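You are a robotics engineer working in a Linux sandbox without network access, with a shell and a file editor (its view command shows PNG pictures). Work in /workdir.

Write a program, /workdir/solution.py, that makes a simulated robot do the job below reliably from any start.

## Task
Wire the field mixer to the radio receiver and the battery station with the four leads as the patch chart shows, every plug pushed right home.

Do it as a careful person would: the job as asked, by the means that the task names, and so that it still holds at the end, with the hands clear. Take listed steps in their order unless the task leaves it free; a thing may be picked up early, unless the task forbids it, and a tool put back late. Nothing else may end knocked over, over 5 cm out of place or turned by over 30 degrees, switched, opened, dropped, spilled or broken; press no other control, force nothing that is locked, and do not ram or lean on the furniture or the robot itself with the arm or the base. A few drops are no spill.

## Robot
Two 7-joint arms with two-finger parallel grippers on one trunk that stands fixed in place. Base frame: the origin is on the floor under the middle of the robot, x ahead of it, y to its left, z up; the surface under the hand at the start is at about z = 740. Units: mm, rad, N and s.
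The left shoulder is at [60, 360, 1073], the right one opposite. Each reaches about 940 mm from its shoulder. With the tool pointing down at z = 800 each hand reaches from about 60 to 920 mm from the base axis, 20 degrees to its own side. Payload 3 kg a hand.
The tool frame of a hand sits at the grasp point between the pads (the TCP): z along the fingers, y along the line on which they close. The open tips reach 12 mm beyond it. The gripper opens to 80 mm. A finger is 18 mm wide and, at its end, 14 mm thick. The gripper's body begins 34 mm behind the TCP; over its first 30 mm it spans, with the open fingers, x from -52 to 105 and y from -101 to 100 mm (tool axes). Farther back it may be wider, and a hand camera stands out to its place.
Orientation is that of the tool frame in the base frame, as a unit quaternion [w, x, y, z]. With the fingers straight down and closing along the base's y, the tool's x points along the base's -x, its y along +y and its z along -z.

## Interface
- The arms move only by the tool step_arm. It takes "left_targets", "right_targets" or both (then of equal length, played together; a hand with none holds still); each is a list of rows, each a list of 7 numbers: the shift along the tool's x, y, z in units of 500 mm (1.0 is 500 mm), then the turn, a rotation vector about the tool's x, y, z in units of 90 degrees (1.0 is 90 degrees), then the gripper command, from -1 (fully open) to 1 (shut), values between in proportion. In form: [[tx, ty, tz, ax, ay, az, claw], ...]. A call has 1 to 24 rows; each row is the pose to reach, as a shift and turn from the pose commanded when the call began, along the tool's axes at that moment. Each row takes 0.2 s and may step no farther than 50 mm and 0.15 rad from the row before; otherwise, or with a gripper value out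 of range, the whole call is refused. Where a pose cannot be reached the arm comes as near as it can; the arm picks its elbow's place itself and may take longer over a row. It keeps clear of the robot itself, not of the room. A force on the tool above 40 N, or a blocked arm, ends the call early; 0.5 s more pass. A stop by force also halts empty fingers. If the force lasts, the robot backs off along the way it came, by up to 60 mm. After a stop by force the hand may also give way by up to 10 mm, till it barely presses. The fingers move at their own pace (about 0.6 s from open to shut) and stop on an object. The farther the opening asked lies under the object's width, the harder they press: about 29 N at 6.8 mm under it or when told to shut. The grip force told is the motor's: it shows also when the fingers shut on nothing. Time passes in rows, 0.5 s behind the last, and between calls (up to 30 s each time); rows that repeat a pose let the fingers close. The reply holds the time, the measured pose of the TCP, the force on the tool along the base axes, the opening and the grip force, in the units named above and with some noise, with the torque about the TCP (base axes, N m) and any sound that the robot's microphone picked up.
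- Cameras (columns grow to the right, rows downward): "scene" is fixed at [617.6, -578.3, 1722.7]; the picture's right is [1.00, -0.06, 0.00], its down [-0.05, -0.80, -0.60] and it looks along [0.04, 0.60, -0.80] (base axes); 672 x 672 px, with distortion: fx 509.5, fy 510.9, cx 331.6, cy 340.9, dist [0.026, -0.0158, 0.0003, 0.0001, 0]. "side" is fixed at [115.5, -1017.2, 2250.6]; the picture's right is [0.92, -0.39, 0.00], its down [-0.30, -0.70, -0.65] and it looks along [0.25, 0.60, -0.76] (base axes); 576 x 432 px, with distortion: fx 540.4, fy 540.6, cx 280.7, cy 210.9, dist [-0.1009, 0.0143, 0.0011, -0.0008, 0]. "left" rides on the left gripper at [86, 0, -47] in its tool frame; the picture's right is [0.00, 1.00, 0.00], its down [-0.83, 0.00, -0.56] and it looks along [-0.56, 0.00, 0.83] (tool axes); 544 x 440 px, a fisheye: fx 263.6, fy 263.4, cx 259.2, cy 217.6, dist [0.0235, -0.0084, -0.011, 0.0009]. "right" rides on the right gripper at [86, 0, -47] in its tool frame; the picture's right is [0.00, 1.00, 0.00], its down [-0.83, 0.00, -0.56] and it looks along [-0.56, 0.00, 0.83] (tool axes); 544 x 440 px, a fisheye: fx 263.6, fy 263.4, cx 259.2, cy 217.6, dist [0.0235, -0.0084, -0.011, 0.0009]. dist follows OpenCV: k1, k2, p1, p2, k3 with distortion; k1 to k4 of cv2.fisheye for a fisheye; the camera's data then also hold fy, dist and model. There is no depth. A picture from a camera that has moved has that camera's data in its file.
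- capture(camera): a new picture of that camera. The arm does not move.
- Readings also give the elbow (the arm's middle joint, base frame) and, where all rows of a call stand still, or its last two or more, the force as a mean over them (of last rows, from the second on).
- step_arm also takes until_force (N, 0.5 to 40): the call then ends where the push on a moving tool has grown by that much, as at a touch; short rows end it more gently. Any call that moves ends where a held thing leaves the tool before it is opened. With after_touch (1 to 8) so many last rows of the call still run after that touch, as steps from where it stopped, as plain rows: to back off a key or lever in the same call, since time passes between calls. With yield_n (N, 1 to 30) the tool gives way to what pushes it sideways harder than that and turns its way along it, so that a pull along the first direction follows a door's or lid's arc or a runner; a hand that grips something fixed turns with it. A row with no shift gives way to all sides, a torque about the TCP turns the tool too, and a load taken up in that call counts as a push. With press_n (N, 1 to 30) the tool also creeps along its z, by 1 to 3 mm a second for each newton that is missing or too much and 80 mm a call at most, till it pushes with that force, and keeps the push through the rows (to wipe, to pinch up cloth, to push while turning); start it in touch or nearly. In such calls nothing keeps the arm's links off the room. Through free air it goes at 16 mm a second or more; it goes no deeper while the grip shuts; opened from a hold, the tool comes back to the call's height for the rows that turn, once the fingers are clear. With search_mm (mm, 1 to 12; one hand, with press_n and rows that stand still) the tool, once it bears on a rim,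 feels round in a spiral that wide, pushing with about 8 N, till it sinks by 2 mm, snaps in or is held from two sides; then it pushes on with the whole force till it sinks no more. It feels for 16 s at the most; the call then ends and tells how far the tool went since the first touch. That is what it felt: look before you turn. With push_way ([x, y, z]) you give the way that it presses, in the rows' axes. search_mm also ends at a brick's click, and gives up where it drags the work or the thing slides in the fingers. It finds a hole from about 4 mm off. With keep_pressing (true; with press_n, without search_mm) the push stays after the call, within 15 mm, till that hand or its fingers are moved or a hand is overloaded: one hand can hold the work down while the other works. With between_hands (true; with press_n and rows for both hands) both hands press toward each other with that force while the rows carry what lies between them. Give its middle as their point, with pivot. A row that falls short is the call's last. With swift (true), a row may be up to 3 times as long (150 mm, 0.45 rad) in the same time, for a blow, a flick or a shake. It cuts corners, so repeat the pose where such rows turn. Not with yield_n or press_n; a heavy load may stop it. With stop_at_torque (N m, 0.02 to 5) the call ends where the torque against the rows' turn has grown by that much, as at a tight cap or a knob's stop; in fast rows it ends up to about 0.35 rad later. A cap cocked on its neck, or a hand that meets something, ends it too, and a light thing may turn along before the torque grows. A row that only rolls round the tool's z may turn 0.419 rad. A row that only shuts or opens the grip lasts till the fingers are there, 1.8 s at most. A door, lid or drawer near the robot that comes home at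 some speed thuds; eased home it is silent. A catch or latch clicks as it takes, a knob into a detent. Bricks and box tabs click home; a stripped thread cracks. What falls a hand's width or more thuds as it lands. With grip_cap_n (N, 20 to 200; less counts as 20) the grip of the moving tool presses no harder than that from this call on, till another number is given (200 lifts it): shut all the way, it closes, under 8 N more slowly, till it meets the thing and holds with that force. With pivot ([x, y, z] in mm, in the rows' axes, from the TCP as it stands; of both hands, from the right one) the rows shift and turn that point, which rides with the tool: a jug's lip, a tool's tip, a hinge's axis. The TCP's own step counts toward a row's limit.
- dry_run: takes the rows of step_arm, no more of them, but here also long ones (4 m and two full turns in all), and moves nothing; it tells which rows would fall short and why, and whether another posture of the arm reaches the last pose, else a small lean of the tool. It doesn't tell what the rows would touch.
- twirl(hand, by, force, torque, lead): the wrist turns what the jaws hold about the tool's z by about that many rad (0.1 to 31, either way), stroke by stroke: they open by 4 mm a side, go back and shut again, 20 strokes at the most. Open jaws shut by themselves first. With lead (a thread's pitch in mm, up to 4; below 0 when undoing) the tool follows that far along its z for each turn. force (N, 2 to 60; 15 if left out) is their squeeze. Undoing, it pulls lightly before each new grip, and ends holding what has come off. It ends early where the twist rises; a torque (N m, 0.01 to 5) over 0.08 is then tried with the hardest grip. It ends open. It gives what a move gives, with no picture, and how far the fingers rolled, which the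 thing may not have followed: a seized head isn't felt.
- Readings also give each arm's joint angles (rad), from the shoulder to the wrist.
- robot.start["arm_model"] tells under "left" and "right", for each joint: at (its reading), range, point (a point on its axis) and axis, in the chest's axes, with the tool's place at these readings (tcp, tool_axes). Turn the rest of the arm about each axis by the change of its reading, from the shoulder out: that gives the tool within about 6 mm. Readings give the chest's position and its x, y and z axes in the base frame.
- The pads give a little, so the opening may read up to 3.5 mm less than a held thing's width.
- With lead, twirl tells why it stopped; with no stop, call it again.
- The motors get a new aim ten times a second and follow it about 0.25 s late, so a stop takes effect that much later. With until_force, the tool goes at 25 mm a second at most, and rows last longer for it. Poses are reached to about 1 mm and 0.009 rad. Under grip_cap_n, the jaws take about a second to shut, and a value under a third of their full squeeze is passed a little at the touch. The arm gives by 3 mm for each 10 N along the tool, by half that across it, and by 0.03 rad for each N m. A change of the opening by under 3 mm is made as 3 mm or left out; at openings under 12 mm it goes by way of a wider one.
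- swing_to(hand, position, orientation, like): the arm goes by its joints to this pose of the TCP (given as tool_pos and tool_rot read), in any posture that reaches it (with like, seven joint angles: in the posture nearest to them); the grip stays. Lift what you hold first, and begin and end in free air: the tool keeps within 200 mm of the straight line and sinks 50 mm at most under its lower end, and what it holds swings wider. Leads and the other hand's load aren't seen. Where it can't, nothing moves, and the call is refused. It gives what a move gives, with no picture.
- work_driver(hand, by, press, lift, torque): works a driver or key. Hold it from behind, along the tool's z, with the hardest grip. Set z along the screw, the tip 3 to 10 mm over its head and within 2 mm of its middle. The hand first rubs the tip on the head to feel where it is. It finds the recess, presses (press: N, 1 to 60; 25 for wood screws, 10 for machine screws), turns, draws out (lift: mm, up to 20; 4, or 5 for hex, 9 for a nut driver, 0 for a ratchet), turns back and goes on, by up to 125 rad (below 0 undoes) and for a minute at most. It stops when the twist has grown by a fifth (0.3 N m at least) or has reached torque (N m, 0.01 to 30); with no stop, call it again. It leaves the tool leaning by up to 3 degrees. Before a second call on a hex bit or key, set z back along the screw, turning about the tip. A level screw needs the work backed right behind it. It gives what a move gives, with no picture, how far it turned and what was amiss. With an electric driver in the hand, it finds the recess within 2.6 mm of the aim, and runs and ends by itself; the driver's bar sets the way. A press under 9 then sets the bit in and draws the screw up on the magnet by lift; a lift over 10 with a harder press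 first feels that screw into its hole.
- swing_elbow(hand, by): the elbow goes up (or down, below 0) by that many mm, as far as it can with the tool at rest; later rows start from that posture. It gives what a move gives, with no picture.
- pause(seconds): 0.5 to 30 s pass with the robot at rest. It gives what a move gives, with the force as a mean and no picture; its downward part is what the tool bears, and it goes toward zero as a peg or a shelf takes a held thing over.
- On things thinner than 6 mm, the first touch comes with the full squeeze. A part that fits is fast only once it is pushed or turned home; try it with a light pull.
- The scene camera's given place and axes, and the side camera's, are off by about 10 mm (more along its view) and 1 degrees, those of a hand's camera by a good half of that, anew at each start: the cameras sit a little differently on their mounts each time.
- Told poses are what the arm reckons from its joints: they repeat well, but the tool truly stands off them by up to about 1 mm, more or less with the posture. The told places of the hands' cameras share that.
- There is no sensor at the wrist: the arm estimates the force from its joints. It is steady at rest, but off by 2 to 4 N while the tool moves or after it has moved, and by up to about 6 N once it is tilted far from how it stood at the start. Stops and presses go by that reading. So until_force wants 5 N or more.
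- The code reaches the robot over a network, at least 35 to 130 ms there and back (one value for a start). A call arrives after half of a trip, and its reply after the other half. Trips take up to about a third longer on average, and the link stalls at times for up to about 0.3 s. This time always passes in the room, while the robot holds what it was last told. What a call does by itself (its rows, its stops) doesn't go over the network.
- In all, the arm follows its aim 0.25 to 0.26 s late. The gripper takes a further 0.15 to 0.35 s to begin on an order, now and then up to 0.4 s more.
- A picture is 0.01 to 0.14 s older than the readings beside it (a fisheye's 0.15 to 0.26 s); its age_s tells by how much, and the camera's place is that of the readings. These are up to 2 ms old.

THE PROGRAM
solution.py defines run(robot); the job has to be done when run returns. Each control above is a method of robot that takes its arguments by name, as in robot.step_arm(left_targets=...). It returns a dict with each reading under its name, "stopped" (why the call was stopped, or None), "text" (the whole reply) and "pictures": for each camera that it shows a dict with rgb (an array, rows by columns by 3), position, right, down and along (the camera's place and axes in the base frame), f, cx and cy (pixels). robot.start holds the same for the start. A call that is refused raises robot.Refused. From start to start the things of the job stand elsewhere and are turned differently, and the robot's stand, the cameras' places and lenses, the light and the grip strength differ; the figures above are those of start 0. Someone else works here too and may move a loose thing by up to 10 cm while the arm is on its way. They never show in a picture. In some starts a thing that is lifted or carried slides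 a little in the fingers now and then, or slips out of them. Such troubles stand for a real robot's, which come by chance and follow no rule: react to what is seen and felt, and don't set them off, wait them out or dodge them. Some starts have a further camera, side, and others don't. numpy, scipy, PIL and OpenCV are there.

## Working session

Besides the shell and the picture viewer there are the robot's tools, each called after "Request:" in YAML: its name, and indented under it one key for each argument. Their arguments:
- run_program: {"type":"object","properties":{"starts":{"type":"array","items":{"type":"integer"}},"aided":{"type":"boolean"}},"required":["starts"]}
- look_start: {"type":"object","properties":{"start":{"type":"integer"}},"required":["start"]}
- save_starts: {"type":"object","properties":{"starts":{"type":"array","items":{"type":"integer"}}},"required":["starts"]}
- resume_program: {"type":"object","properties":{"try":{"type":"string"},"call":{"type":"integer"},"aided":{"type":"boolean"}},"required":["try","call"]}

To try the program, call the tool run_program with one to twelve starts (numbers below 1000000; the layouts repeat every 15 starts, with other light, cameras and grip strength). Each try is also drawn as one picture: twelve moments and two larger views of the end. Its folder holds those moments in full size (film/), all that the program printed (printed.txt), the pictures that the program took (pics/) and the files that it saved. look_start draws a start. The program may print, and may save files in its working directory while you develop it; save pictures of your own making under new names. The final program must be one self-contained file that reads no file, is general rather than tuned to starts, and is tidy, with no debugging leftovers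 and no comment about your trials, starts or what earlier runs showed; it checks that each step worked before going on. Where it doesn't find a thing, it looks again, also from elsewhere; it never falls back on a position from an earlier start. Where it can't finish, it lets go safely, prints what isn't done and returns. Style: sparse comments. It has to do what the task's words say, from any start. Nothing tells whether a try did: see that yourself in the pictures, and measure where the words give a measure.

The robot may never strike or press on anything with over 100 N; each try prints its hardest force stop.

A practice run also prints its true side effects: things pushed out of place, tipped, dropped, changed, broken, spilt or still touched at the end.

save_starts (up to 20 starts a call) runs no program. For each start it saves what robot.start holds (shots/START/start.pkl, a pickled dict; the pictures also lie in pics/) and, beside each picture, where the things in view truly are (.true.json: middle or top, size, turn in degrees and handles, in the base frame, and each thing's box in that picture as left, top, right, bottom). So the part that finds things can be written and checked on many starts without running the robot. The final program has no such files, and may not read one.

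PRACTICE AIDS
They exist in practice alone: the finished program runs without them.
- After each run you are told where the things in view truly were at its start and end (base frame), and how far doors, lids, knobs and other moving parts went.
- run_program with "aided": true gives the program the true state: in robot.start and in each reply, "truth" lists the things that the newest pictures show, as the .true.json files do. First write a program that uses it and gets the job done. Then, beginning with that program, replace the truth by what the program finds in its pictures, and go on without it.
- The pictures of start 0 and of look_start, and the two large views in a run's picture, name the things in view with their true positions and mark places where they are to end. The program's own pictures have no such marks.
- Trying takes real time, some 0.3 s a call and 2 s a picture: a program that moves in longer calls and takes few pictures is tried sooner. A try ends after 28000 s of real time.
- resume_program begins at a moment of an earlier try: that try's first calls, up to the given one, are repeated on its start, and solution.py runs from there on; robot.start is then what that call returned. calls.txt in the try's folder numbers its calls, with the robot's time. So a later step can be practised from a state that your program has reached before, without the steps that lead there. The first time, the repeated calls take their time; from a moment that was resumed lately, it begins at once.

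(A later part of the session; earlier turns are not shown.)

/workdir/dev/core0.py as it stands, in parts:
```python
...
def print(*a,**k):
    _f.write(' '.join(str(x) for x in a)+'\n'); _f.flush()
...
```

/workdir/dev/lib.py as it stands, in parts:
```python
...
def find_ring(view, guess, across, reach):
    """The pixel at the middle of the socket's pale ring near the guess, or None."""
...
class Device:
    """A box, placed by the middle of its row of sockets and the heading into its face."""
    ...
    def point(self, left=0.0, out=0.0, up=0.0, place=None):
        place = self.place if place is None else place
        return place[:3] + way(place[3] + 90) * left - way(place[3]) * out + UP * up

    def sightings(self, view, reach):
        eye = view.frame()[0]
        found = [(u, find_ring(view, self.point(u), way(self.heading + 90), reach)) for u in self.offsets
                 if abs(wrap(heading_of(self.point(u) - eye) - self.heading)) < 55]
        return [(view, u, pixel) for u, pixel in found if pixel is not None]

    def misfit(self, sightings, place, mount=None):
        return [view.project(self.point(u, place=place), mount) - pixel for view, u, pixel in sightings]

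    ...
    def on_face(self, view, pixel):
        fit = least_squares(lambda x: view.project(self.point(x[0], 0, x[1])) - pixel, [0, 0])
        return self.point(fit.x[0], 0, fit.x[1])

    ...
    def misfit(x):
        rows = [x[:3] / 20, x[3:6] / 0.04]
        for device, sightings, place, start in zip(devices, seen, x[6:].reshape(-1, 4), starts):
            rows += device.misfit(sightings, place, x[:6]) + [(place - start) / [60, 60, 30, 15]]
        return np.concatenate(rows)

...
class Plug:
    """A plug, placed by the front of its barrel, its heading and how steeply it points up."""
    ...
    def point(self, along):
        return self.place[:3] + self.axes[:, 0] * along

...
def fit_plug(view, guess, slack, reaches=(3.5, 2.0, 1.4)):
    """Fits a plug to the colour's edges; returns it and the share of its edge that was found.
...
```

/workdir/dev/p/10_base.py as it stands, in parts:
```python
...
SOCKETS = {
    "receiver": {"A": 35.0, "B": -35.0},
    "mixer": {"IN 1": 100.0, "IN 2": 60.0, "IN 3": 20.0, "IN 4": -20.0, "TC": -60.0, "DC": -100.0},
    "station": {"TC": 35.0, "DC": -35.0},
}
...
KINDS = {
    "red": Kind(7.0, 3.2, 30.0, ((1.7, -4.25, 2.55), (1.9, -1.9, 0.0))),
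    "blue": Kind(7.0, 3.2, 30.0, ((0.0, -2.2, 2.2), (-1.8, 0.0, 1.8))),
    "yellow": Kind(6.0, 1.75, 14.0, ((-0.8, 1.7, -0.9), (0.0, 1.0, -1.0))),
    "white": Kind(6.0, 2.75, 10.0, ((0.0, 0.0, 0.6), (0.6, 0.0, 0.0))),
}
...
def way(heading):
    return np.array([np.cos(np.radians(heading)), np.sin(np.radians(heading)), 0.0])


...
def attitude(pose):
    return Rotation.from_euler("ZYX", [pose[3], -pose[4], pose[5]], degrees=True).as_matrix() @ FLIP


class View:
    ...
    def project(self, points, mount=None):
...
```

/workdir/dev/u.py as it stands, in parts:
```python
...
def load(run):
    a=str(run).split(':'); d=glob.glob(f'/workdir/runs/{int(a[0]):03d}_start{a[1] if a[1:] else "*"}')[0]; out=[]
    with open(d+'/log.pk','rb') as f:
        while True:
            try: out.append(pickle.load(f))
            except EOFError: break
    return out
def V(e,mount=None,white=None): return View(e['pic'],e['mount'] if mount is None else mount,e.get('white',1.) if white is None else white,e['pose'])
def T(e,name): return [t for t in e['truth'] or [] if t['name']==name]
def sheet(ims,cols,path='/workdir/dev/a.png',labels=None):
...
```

View /workdir/dev/a.png

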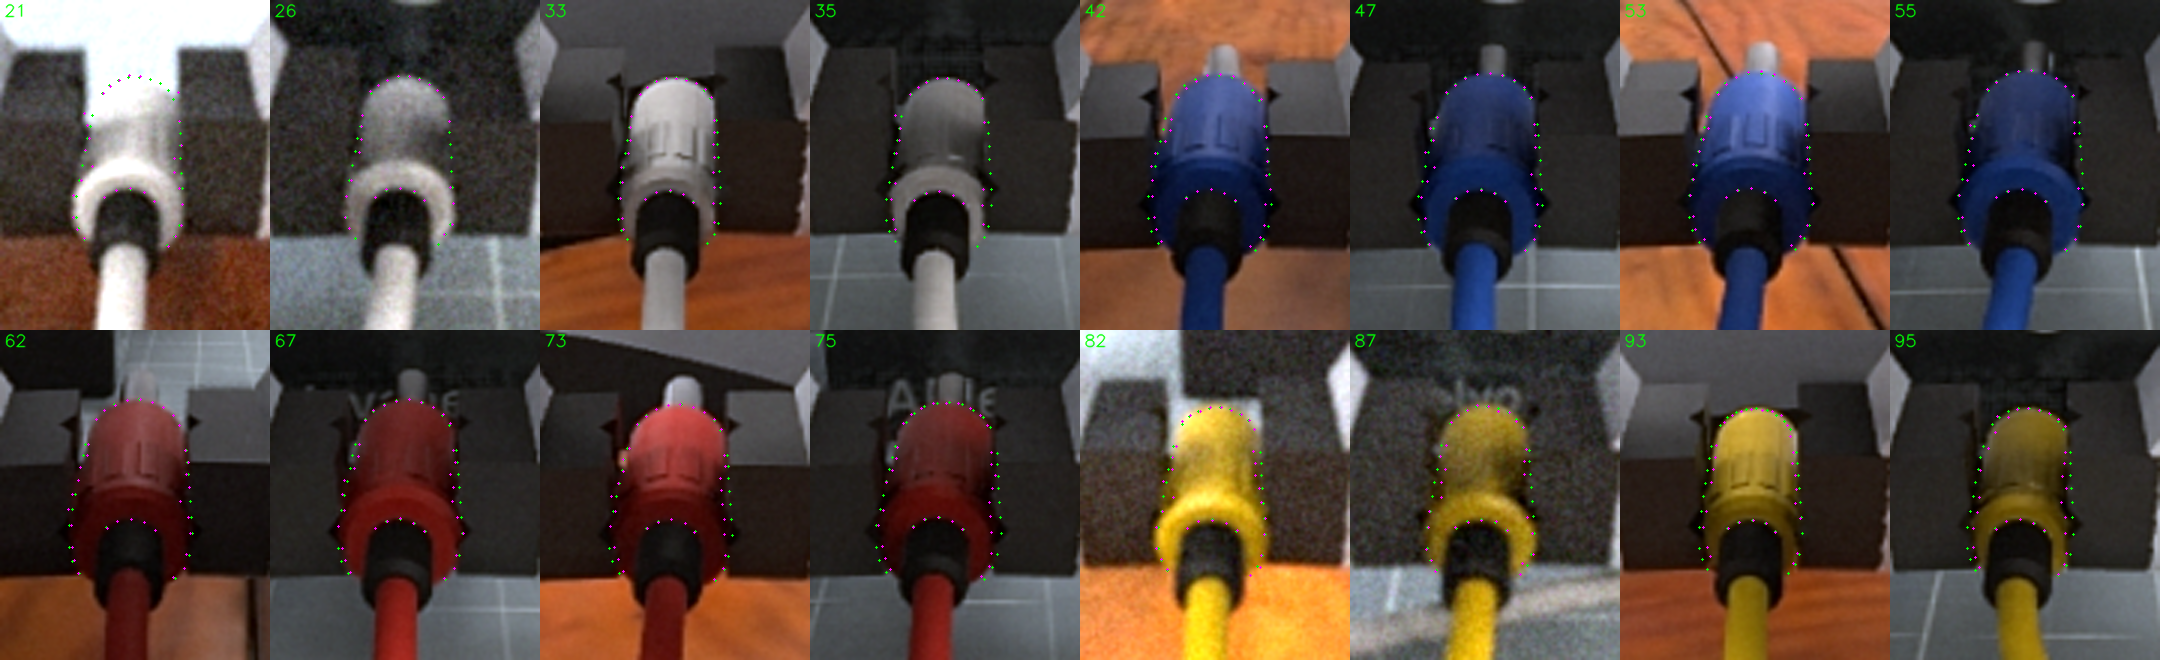

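```bash
cd /workdir/dev; cat > x.py <<'EOF'
from u import *
L=load(11)
for i in (20,21,26,33,35,42,47,53,55,62,67,49,40):
    e=L[i]; A=attitude(e['pose']); v=V(e)
    print(i,e['tag'],(e['pic']['position']-e['pose'][:3])@A, np.degrees(Rotation.from_matrix(A.T@v.told).as_rotvec()),e['pic'].get('age_s'))
C={29:[('station','DC','white',4)],37:[('mixer','DC','white',5),('station','DC','white',4)],49:[('receiver','B','blue',0)],57:[('mixer','IN 3','blue',0),('mixer','DC','white',5)],69:[('receiver','A','red',0),('receiver','B','blue',0)],77:[('mixer','IN 1','red',13),('mixer','IN 3','blue',0)],89:[('station','TC','yellow',0),('station','DC','white',4)],97:[('mixer','TC','yellow',6),('mixer','DC','white',5),('mixer','IN 3','blue',0),('mixer','IN 4','blue',None),('mixer','IN 4','white',None),('mixer','IN 4','yellow',None)]}
D={'mixer':[722.5,203,790.9,1],'receiver':[715,463.4,790.9,1.5],'station':[724,-48,791.6,.8]}
ims=[];labs=[]
for i,cs in C.items():
    e=L[i]; v=V(e)
    for dn,sn,c,true in cs:
        d=Device(dn,D[dn]); 
        for _ in range(2):
            s=d.sightings(v,14); st=d.place.copy()
            d.place=least_squares(lambda p:np.concatenate(d.misfit(s,p)+[(p-st)/[40,40,.2,10]]),st,loss='soft_l1',f_scale=.5).x
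        u=SOCKETS[dn][sn]; px=find_ring(v,d.point(u),way(d.heading+90),4); hole=d.on_face(v,px) if px is not None else d.point(u)
        res=[]
        for g0 in np.arange(0,KINDS[c].pin,4.):
            p,share=fit_plug(v,Plug(c,[*(hole-way(d.heading)*g0),d.heading,0]),np.array([4,.3,.1,1.5,1.]))
            res.append((share,(hole-p.place[:3])@way(d.heading),p))
        b=max(res,key=lambda r:r[0]); p=b[2]
        print(i,dn,sn,c,'true',true,'dev',d.place,len(s),' '.join(f'{a:.2f}:{g:.1f}' for a,g,_ in res),'pitch %.1f'%p.place[4])
        im=np.clip(v.rgb*200,0,255).astype(np.uint8); m=v.project(p.point(-10)); x0,y0=max(0,int(m[0])-45),int(m[1])-50
        im=cv2.resize(im[y0:y0+110,x0:x0+90],None,fx=3,fy=3,interpolation=cv2.INTER_CUBIC)
        for a,b,w in zip(*p.dbg):
            cv2.circle(im,tuple(((b-[x0,y0]+.5)*3).astype(int)),1,(0,255,0),-1)
            if w>.25: cv2.circle(im,tuple(((a-[x0,y0]+.5)*3).astype(int)),1,(255,0,255),-1)
        if true is not None: ims.append(im[::-1,::-1]); labs.append(f'{i} {true}')
sheet(ims,8,labels=labs)
EOF
python x.py
```

```text
20 gripped [ 85.8    0.01 -47.79] [-26.67 -26.85  87.16] 0.197
21 lifted [ 86.02   0.22 -47.62] [-26.67 -26.86  87.17] 0.209
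26 aim [ 86.12   0.01 -47.55] [-26.73 -26.9   87.14] 0.202
33 lifted [ 87.01  -0.28 -47.37] [-26.76 -26.87  87.15] 0.218
35 aim [ 84.93   0.02 -46.94] [-26.75 -26.82  87.16] 0.207
42 lifted [ 85.53   1.11 -46.9 ] [-26.81 -26.83  87.11] 0.215
47 aim [ 84.72  -0.12 -46.77] [-26.7  -26.9   87.19] 0.222
53 lifted [ 86.07   1.   -46.9 ] [-26.84 -26.81  87.17] 0.204
55 aim [ 84.69   0.01 -46.95] [-26.82 -26.79  87.19] 0.224
62 lifted [ 85.39   0.99 -46.92] [-26.75 -26.9   87.14] 0.202
67 aim [ 84.69  -0.08 -46.96] [-26.77 -26.83  87.18] 0.221
49 check [ 85.22  -0.55 -46.85] [-26.81 -26.78  87.13] 0.205
40 above [ 85.48   1.13 -46.98] [-26.78 -26.88  87.17] 0.205
29 station DC white true 4 dev [727.66 -49.97 791.59   4.7 ] 2 0.76:4.9 0.76:5.0 0.76:5.0 pitch 0.4
37 mixer DC white true 5 dev [720.96 202.   790.94   2.11] 5 0.85:2.8 0.85:2.8 0.79:3.0 pitch -1.4
37 station DC white true 4 dev [725.61 -49.57 791.6    0.74] 1 0.71:-0.1 0.71:-0.1 0.41:4.1 pitch -0.2
49 receiver B blue true 0 dev [714.92 462.62 790.91   1.55] 2 0.97:-0.3 0.97:-0.3 0.97:-0.3 0.59:2.1 0.47:7.9 0.38:11.9 0.21:20.4 0.32:26.6 pitch 0.9
57 mixer IN 3 blue true 0 dev [721.43 201.9  790.95   2.01] 6 1.00:-0.0 1.00:0.0 1.00:0.0 0.65:2.0 0.62:7.0 0.38:13.7 0.26:20.0 0.29:27.4 pitch 0.9
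57 mixer DC white true 5 dev [721.43 201.9  790.95   2.01] 6 0.44:3.8 0.44:3.8 0.44:3.9 pitch -0.4
69 receiver A red true 0 dev [715.48 462.77 790.9    1.5 ] 2 1.00:0.2 1.00:0.2 1.00:0.2 0.50:4.1 0.35:10.3 0.24:14.3 0.24:21.3 0.21:25.8 pitch 0.7
69 receiver B blue true 0 dev [715.48 462.77 790.9    1.5 ] 2 0.94:0.1 0.94:0.1 0.91:0.3 0.50:6.2 0.50:9.3 0.35:14.5 0.44:28.2 0.44:28.2 pitch 0.8
77 mixer IN 1 red true 13 dev [726.57 206.05 790.86  -1.19] 6 0.71:11.2 0.97:13.2 0.97:13.3 0.97:13.3 0.94:13.3 0.94:13.4 0.79:13.9 0.44:23.7 pitch 0.9
77 mixer IN 3 blue true 0 dev [726.57 206.05 790.86  -1.19] 6 0.97:0.1 0.97:0.1 0.94:0.3 0.56:3.8 0.47:8.6 0.41:15.9 0.41:16.6 0.32:22.9 pitch 0.6
89 station TC yellow true 0 dev [732.85 -48.36 791.58   2.57] 2 0.79:1.1 0.76:1.1 0.79:1.3 0.71:2.8 pitch -0.3
89 station DC white true 4 dev [732.85 -48.36 791.58   2.57] 2 0.50:4.9 0.53:5.0 0.53:5.0 pitch -0.2
97 mixer TC yellow true 6 dev [729.45 204.13 790.97   0.2 ] 6 0.94:6.1 0.97:6.1 0.94:6.1 0.94:6.2 pitch 0.2
97 mixer DC white true 5 dev [729.45 204.13 790.97   0.2 ] 6 0.56:3.6 0.53:3.6 0.50:3.6 pitch -1.0
97 mixer IN 3 blue true 0 dev [729.45 204.13 790.97   0.2 ] 6 1.00:0.1 1.00:0.2 0.97:0.3 0.56:4.5 0.62:9.3 0.44:15.1 0.44:16.2 0.35:23.5 pitch 1.1
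97 mixer IN 4 blue true None dev [729.45 204.13 790.97   0.2 ] 6 0.26:-5.6 0.32:2.4 0.21:12.7 0.21:13.3 0.29:16.8 0.24:17.4 0.26:23.0 0.18:28.0 pitch 0.1
97 mixer IN 4 white true None dev [729.45 204.13 790.97   0.2 ] 6 0.26:-7.5 0.15:10.8 0.15:10.6 pitch 0.2
97 mixer IN 4 yellow true None dev [729.45 204.13 790.97   0.2 ] 6 0.15:3.4 0.18:3.5 0.15:3.7 0.12:17.5 pitch -0.1
```

View /workdir/dev/a.png

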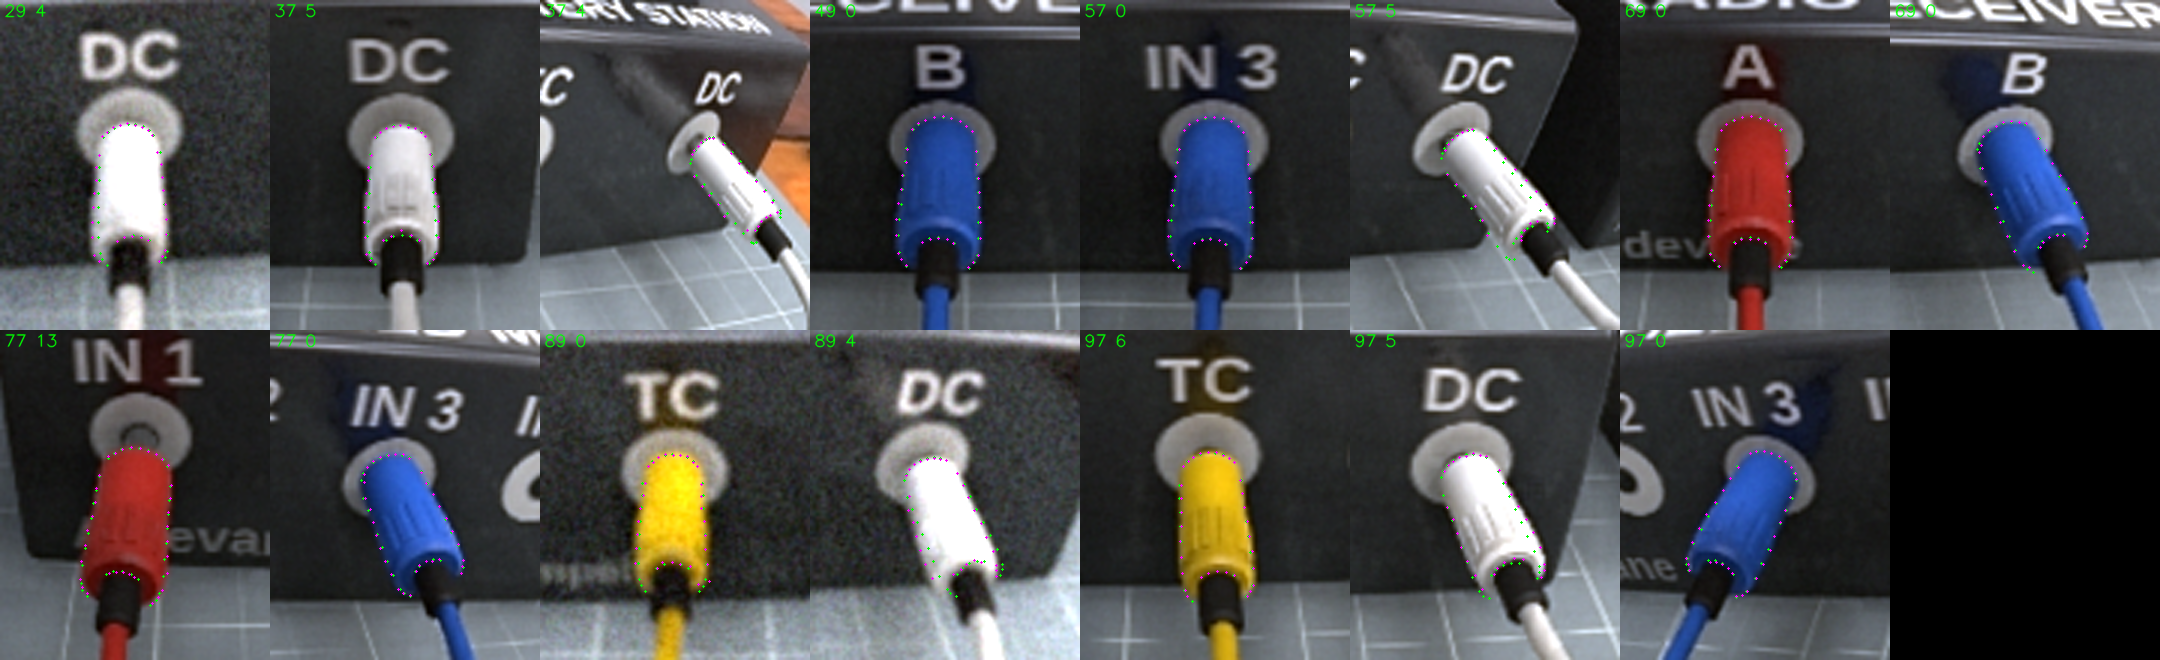

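```bash
cd /workdir/dev; cat > x.py <<'EOF'
from u import *
import copy
for r in ['11','10:16','10:18','10:20','10:24','10:27','10:29']:
  L=load(r)
  for cam in('left','right'):
    E=[e for e in L if e['tag'].startswith('cal') and e['cam']==cam]
    if not E: continue
    off=np.array([e['pic']['position']-e['pose'][:3]-V(e).told@[0,-45.1,-87.2] for e in E])
    out=f'{r} {cam} off {off.mean(0)} sd {off.std(0)}'
    tr={t['name']:t for e in L for t in (e['truth'] or [])}
    names=['mixer','receiver'] if cam=='left' else ['station','mixer']
    full={'mixer':'field mixer','receiver':'radio receiver','station':'battery station'}
    m0=[e for e in L if e['cam']==cam][-1]['mount']
    for mode in (0,1):
        devs=[]
        for n in names:
            t=tr[full[n]]; h=t['yaw']+90; devs.append(Device(n,[*(np.array(t['centre'])-way(h)*{'mixer':48,'receiver':47,'station':49}[n])[:2],791,h]))
        vs=[]
        for e in E:
            e=copy.copy(e); e['pic']=dict(e['pic'])
            if mode: e['pic']['position']=e['pose'][:3]+V(e).told@[0,-45.1,-87.2]
            vs.append(V(e,m0,105.))
        seen=[[s for v in vs for s in d.sightings(v,10)] for d in devs]
        st=np.concatenate([m0]+[d.place for d in devs])
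        f=lambda x:np.concatenate([(x-st)/100]+[q for d,s,p in zip(devs,seen,x[6:].reshape(-1,4)) for q in d.misfit(s,p,x[:6])])
        fit=least_squares(f,st,x_scale='jac',loss='soft_l1',f_scale=.5)
        out+=f'\n   {mode} n{[len(s) for s in seen]} {fit.x[:3]} {np.degrees(fit.x[3:6])} {fit.x[6:]} med {np.median(np.abs(fit.fun[len(st):])):.3f} max {np.abs(fit.fun).max():.2f}'
    print(out)
EOF
python x.py
```

```text
11 left off [ 1.36 -0.26  0.33] sd [0.17 0.21 0.18]
   0 n[34, 11] [-4.11  4.62  3.06] [-0.55 -0.57 -0.  ] [718.66 203.42 790.83   0.82 714.47 463.79 791.11   1.35] med 0.131 max 0.53
   1 n[30, 8] [-4.21  5.69  2.85] [-0.51 -0.52 -0.05] [717.82 203.86 791.31   0.95 713.16 463.86 791.57   1.24] med 0.118 max 0.43
11 right off [ 0.24 -0.33  0.83] sd [0.14 0.33 0.17]
   0 n[15, 16] [-3.11  3.04  5.12] [-0.86  0.39 -0.26] [721.65 -46.16 791.45   0.85 717.15 203.79 791.97   0.92] med 0.097 max 0.41
   1 n[15, 14] [-3.28  4.46  5.13] [-0.78  0.37 -0.27] [722.1  -46.07 791.39   0.86 718.01 204.02 791.64   0.88] med 0.106 max 0.52
10:16 left off [ 0.42 -0.67  0.49] sd [0.2  0.27 0.17]
   0 n[38, 15] [ 2.84 -3.34  3.32] [-0.61  0.06 -0.25] [739.62 205.68 790.92  -2.76 751.97 465.86 791.04  -2.57] med 0.130 max 0.35
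   1 n[37, 15] [ 3.09 -2.17  3.22] [-0.58 -0.11 -0.15] [739.31 205.99 791.38  -2.85 752.32 465.65 791.35  -2.81] med 0.077 max 0.30
10:16 right off [0.24 0.19 0.9 ] sd [0.14 0.23 0.17]
   0 n[10, 21] [ 1.07 -5.13 14.38] [ 0.11 -0.    0.4 ] [726.89 -43.38 790.67  -2.74 738.99 206.22 790.85  -2.9 ] med 0.132 max 0.41
   1 n[10, 21] [ 0.35 -4.72 14.32] [-0.01  0.13  0.38] [726.84 -43.82 790.6   -2.93 738.91 205.88 790.86  -2.82] med 0.125 max 0.47
10:18 left off [1.39 0.26 0.47] sd [0.22 0.19 0.08]
   0 n[36, 15] [ 3.78 -1.8  -1.97] [-0.44  0.86  0.01] [710.48 284.2  790.72  -0.92 714.38 543.92 790.91  -1.02] med 0.084 max 0.30
   1 n[36, 15] [ 4.04 -1.01 -2.23] [-0.38  0.82  0.07] [709.27 283.93 790.74  -1.01 713.4  543.64 791.02  -1.1 ] med 0.068 max 0.40
10:18 right off [ 0.34 -0.38  1.05] sd [0.18 0.26 0.19]
   0 n[6, 22] [1.44 4.89 2.15] [-0.5   0.19  0.94] [705.71  33.47 791.41  -1.03 710.27 282.89 792.14  -1.38] med 0.108 max 0.47
   1 n[6, 22] [1.45 5.74 2.08] [-0.51  0.21  0.86] [706.04  34.01 791.11  -1.05 710.17 283.37 791.64  -1.33] med 0.090 max 0.35
10:20 left off [ 0.58 -0.84  0.25] sd [0.19 0.22 0.2 ]
   0 n[39, 14] [-1.85 -3.71 -0.09] [-0.72  0.35  0.34] [692.07 264.79 790.31  -3.16 706.43 524.54 790.28  -3.04] med 0.132 max 0.54
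   1 n[39, 14] [-1.3  -3.15 -1.02] [-0.67  0.25  0.49] [691.14 265.49 790.78  -3.41 706.34 525.57 790.92  -3.19] med 0.061 max 0.33
10:20 right off [ 0.17 -0.09  0.75] sd [0.19 0.16 0.14]
   0 n[5, 22] [ 2.86  6.18 -2.98] [-0.53  0.46  0.03] [677.13  16.14 790.83  -3.39 691.51 265.41 791.29  -3.55] med 0.070 max 0.21
   1 n[5, 22] [ 2.55  6.64 -2.82] [-0.54  0.47 -0.01] [677.28  16.03 790.34  -3.36 691.65 265.28 790.63  -3.48] med 0.059 max 0.21
10:24 left off [ 0.43 -1.07  0.26] sd [0.07 0.23 0.14]
   0 n[37, 14] [ 0.39 -0.26  3.57] [-0.3   0.43  0.21] [769.16 229.51 790.69   0.93 764.68 489.65 790.89   1.01] med 0.111 max 0.34
   1 n[37, 14] [1.21 0.71 3.29] [-0.24  0.36  0.27] [768.98 231.02 791.06   0.85 764.77 491.04 791.33   0.87] med 0.080 max 0.33
10:24 right off [0.09 0.22 0.86] sd [0.16 0.26 0.21]
   0 n[6, 22] [1.03 3.92 0.25] [ 0.09 -0.06 -0.92] [773.41 -19.26 791.48   0.87 768.92 231.01 791.18   1.18] med 0.089 max 0.57
   1 n[5, 22] [1.7  5.53 0.34] [ 0.16 -0.11 -0.86] [774.24 -19.18 791.49   1.13 769.79 230.48 791.49   0.89] med 0.110 max 0.44
10:27 left off [ 1.47 -0.36  0.27] sd [0.19 0.16 0.21]
   0 n[36, 15] [ 5.44 -2.05  5.36] [-0.74 -0.04 -0.24] [683.45 290.47 790.39  -1.23 688.08 550.49 790.91  -1.16] med 0.098 max 0.31
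   1 n[36, 15] [ 5.03 -1.55  5.2 ] [-0.8  -0.02 -0.25] [682.24 290.55 790.76  -1.21 686.98 550.59 791.23  -1.11] med 0.106 max 0.30
10:27 right off [ 0.12 -0.23  0.96] sd [0.16 0.27 0.21]
   0 n[9, 27] [ 3.42 -3.87 -9.31] [ 0.11 -0.29 -0.18] [676.16  41.1  791.41  -1.24 681.11 290.76 791.99  -1.31] med 0.102 max 0.36
   1 n[9, 27] [ 3.01 -3.16 -8.94] [ 0.08 -0.17 -0.4 ] [676.99  41.59 790.78  -0.88 681.02 291.4  791.05  -1.09] med 0.060 max 0.41
10:29 left off [0.15 0.76 0.32] sd [0.22 0.25 0.16]
   0 n[31, 14] [-0.21  5.33 -0.64] [ 0.32  0.21 -0.19] [683.39 243.99 790.5   -0.32 684.41 504.62 790.7   -0.12] med 0.110 max 0.61
   1 n[31, 14] [-0.25  6.09 -0.86] [ 0.26  0.15 -0.2 ] [683.31 243.26 791.26  -0.24 684.44 503.31 791.23  -0.19] med 0.124 max 0.40
10:29 right off [ 0.71 -0.16  0.86] sd [0.2  0.28 0.1 ]
   0 n[9, 22] [-1.54 -0.29  4.64] [ 0.45  0.28 -0.25] [682.87  -6.96 790.84  -0.18 684.   242.72 790.74  -0.3 ] med 0.164 max 0.54
   1 n[9, 22] [-2.23  0.78  4.66] [ 0.48  0.46 -0.32] [682.37  -6.79 790.78  -0.23 683.43 242.88 790.77  -0.27] med 0.097 max 0.34
```

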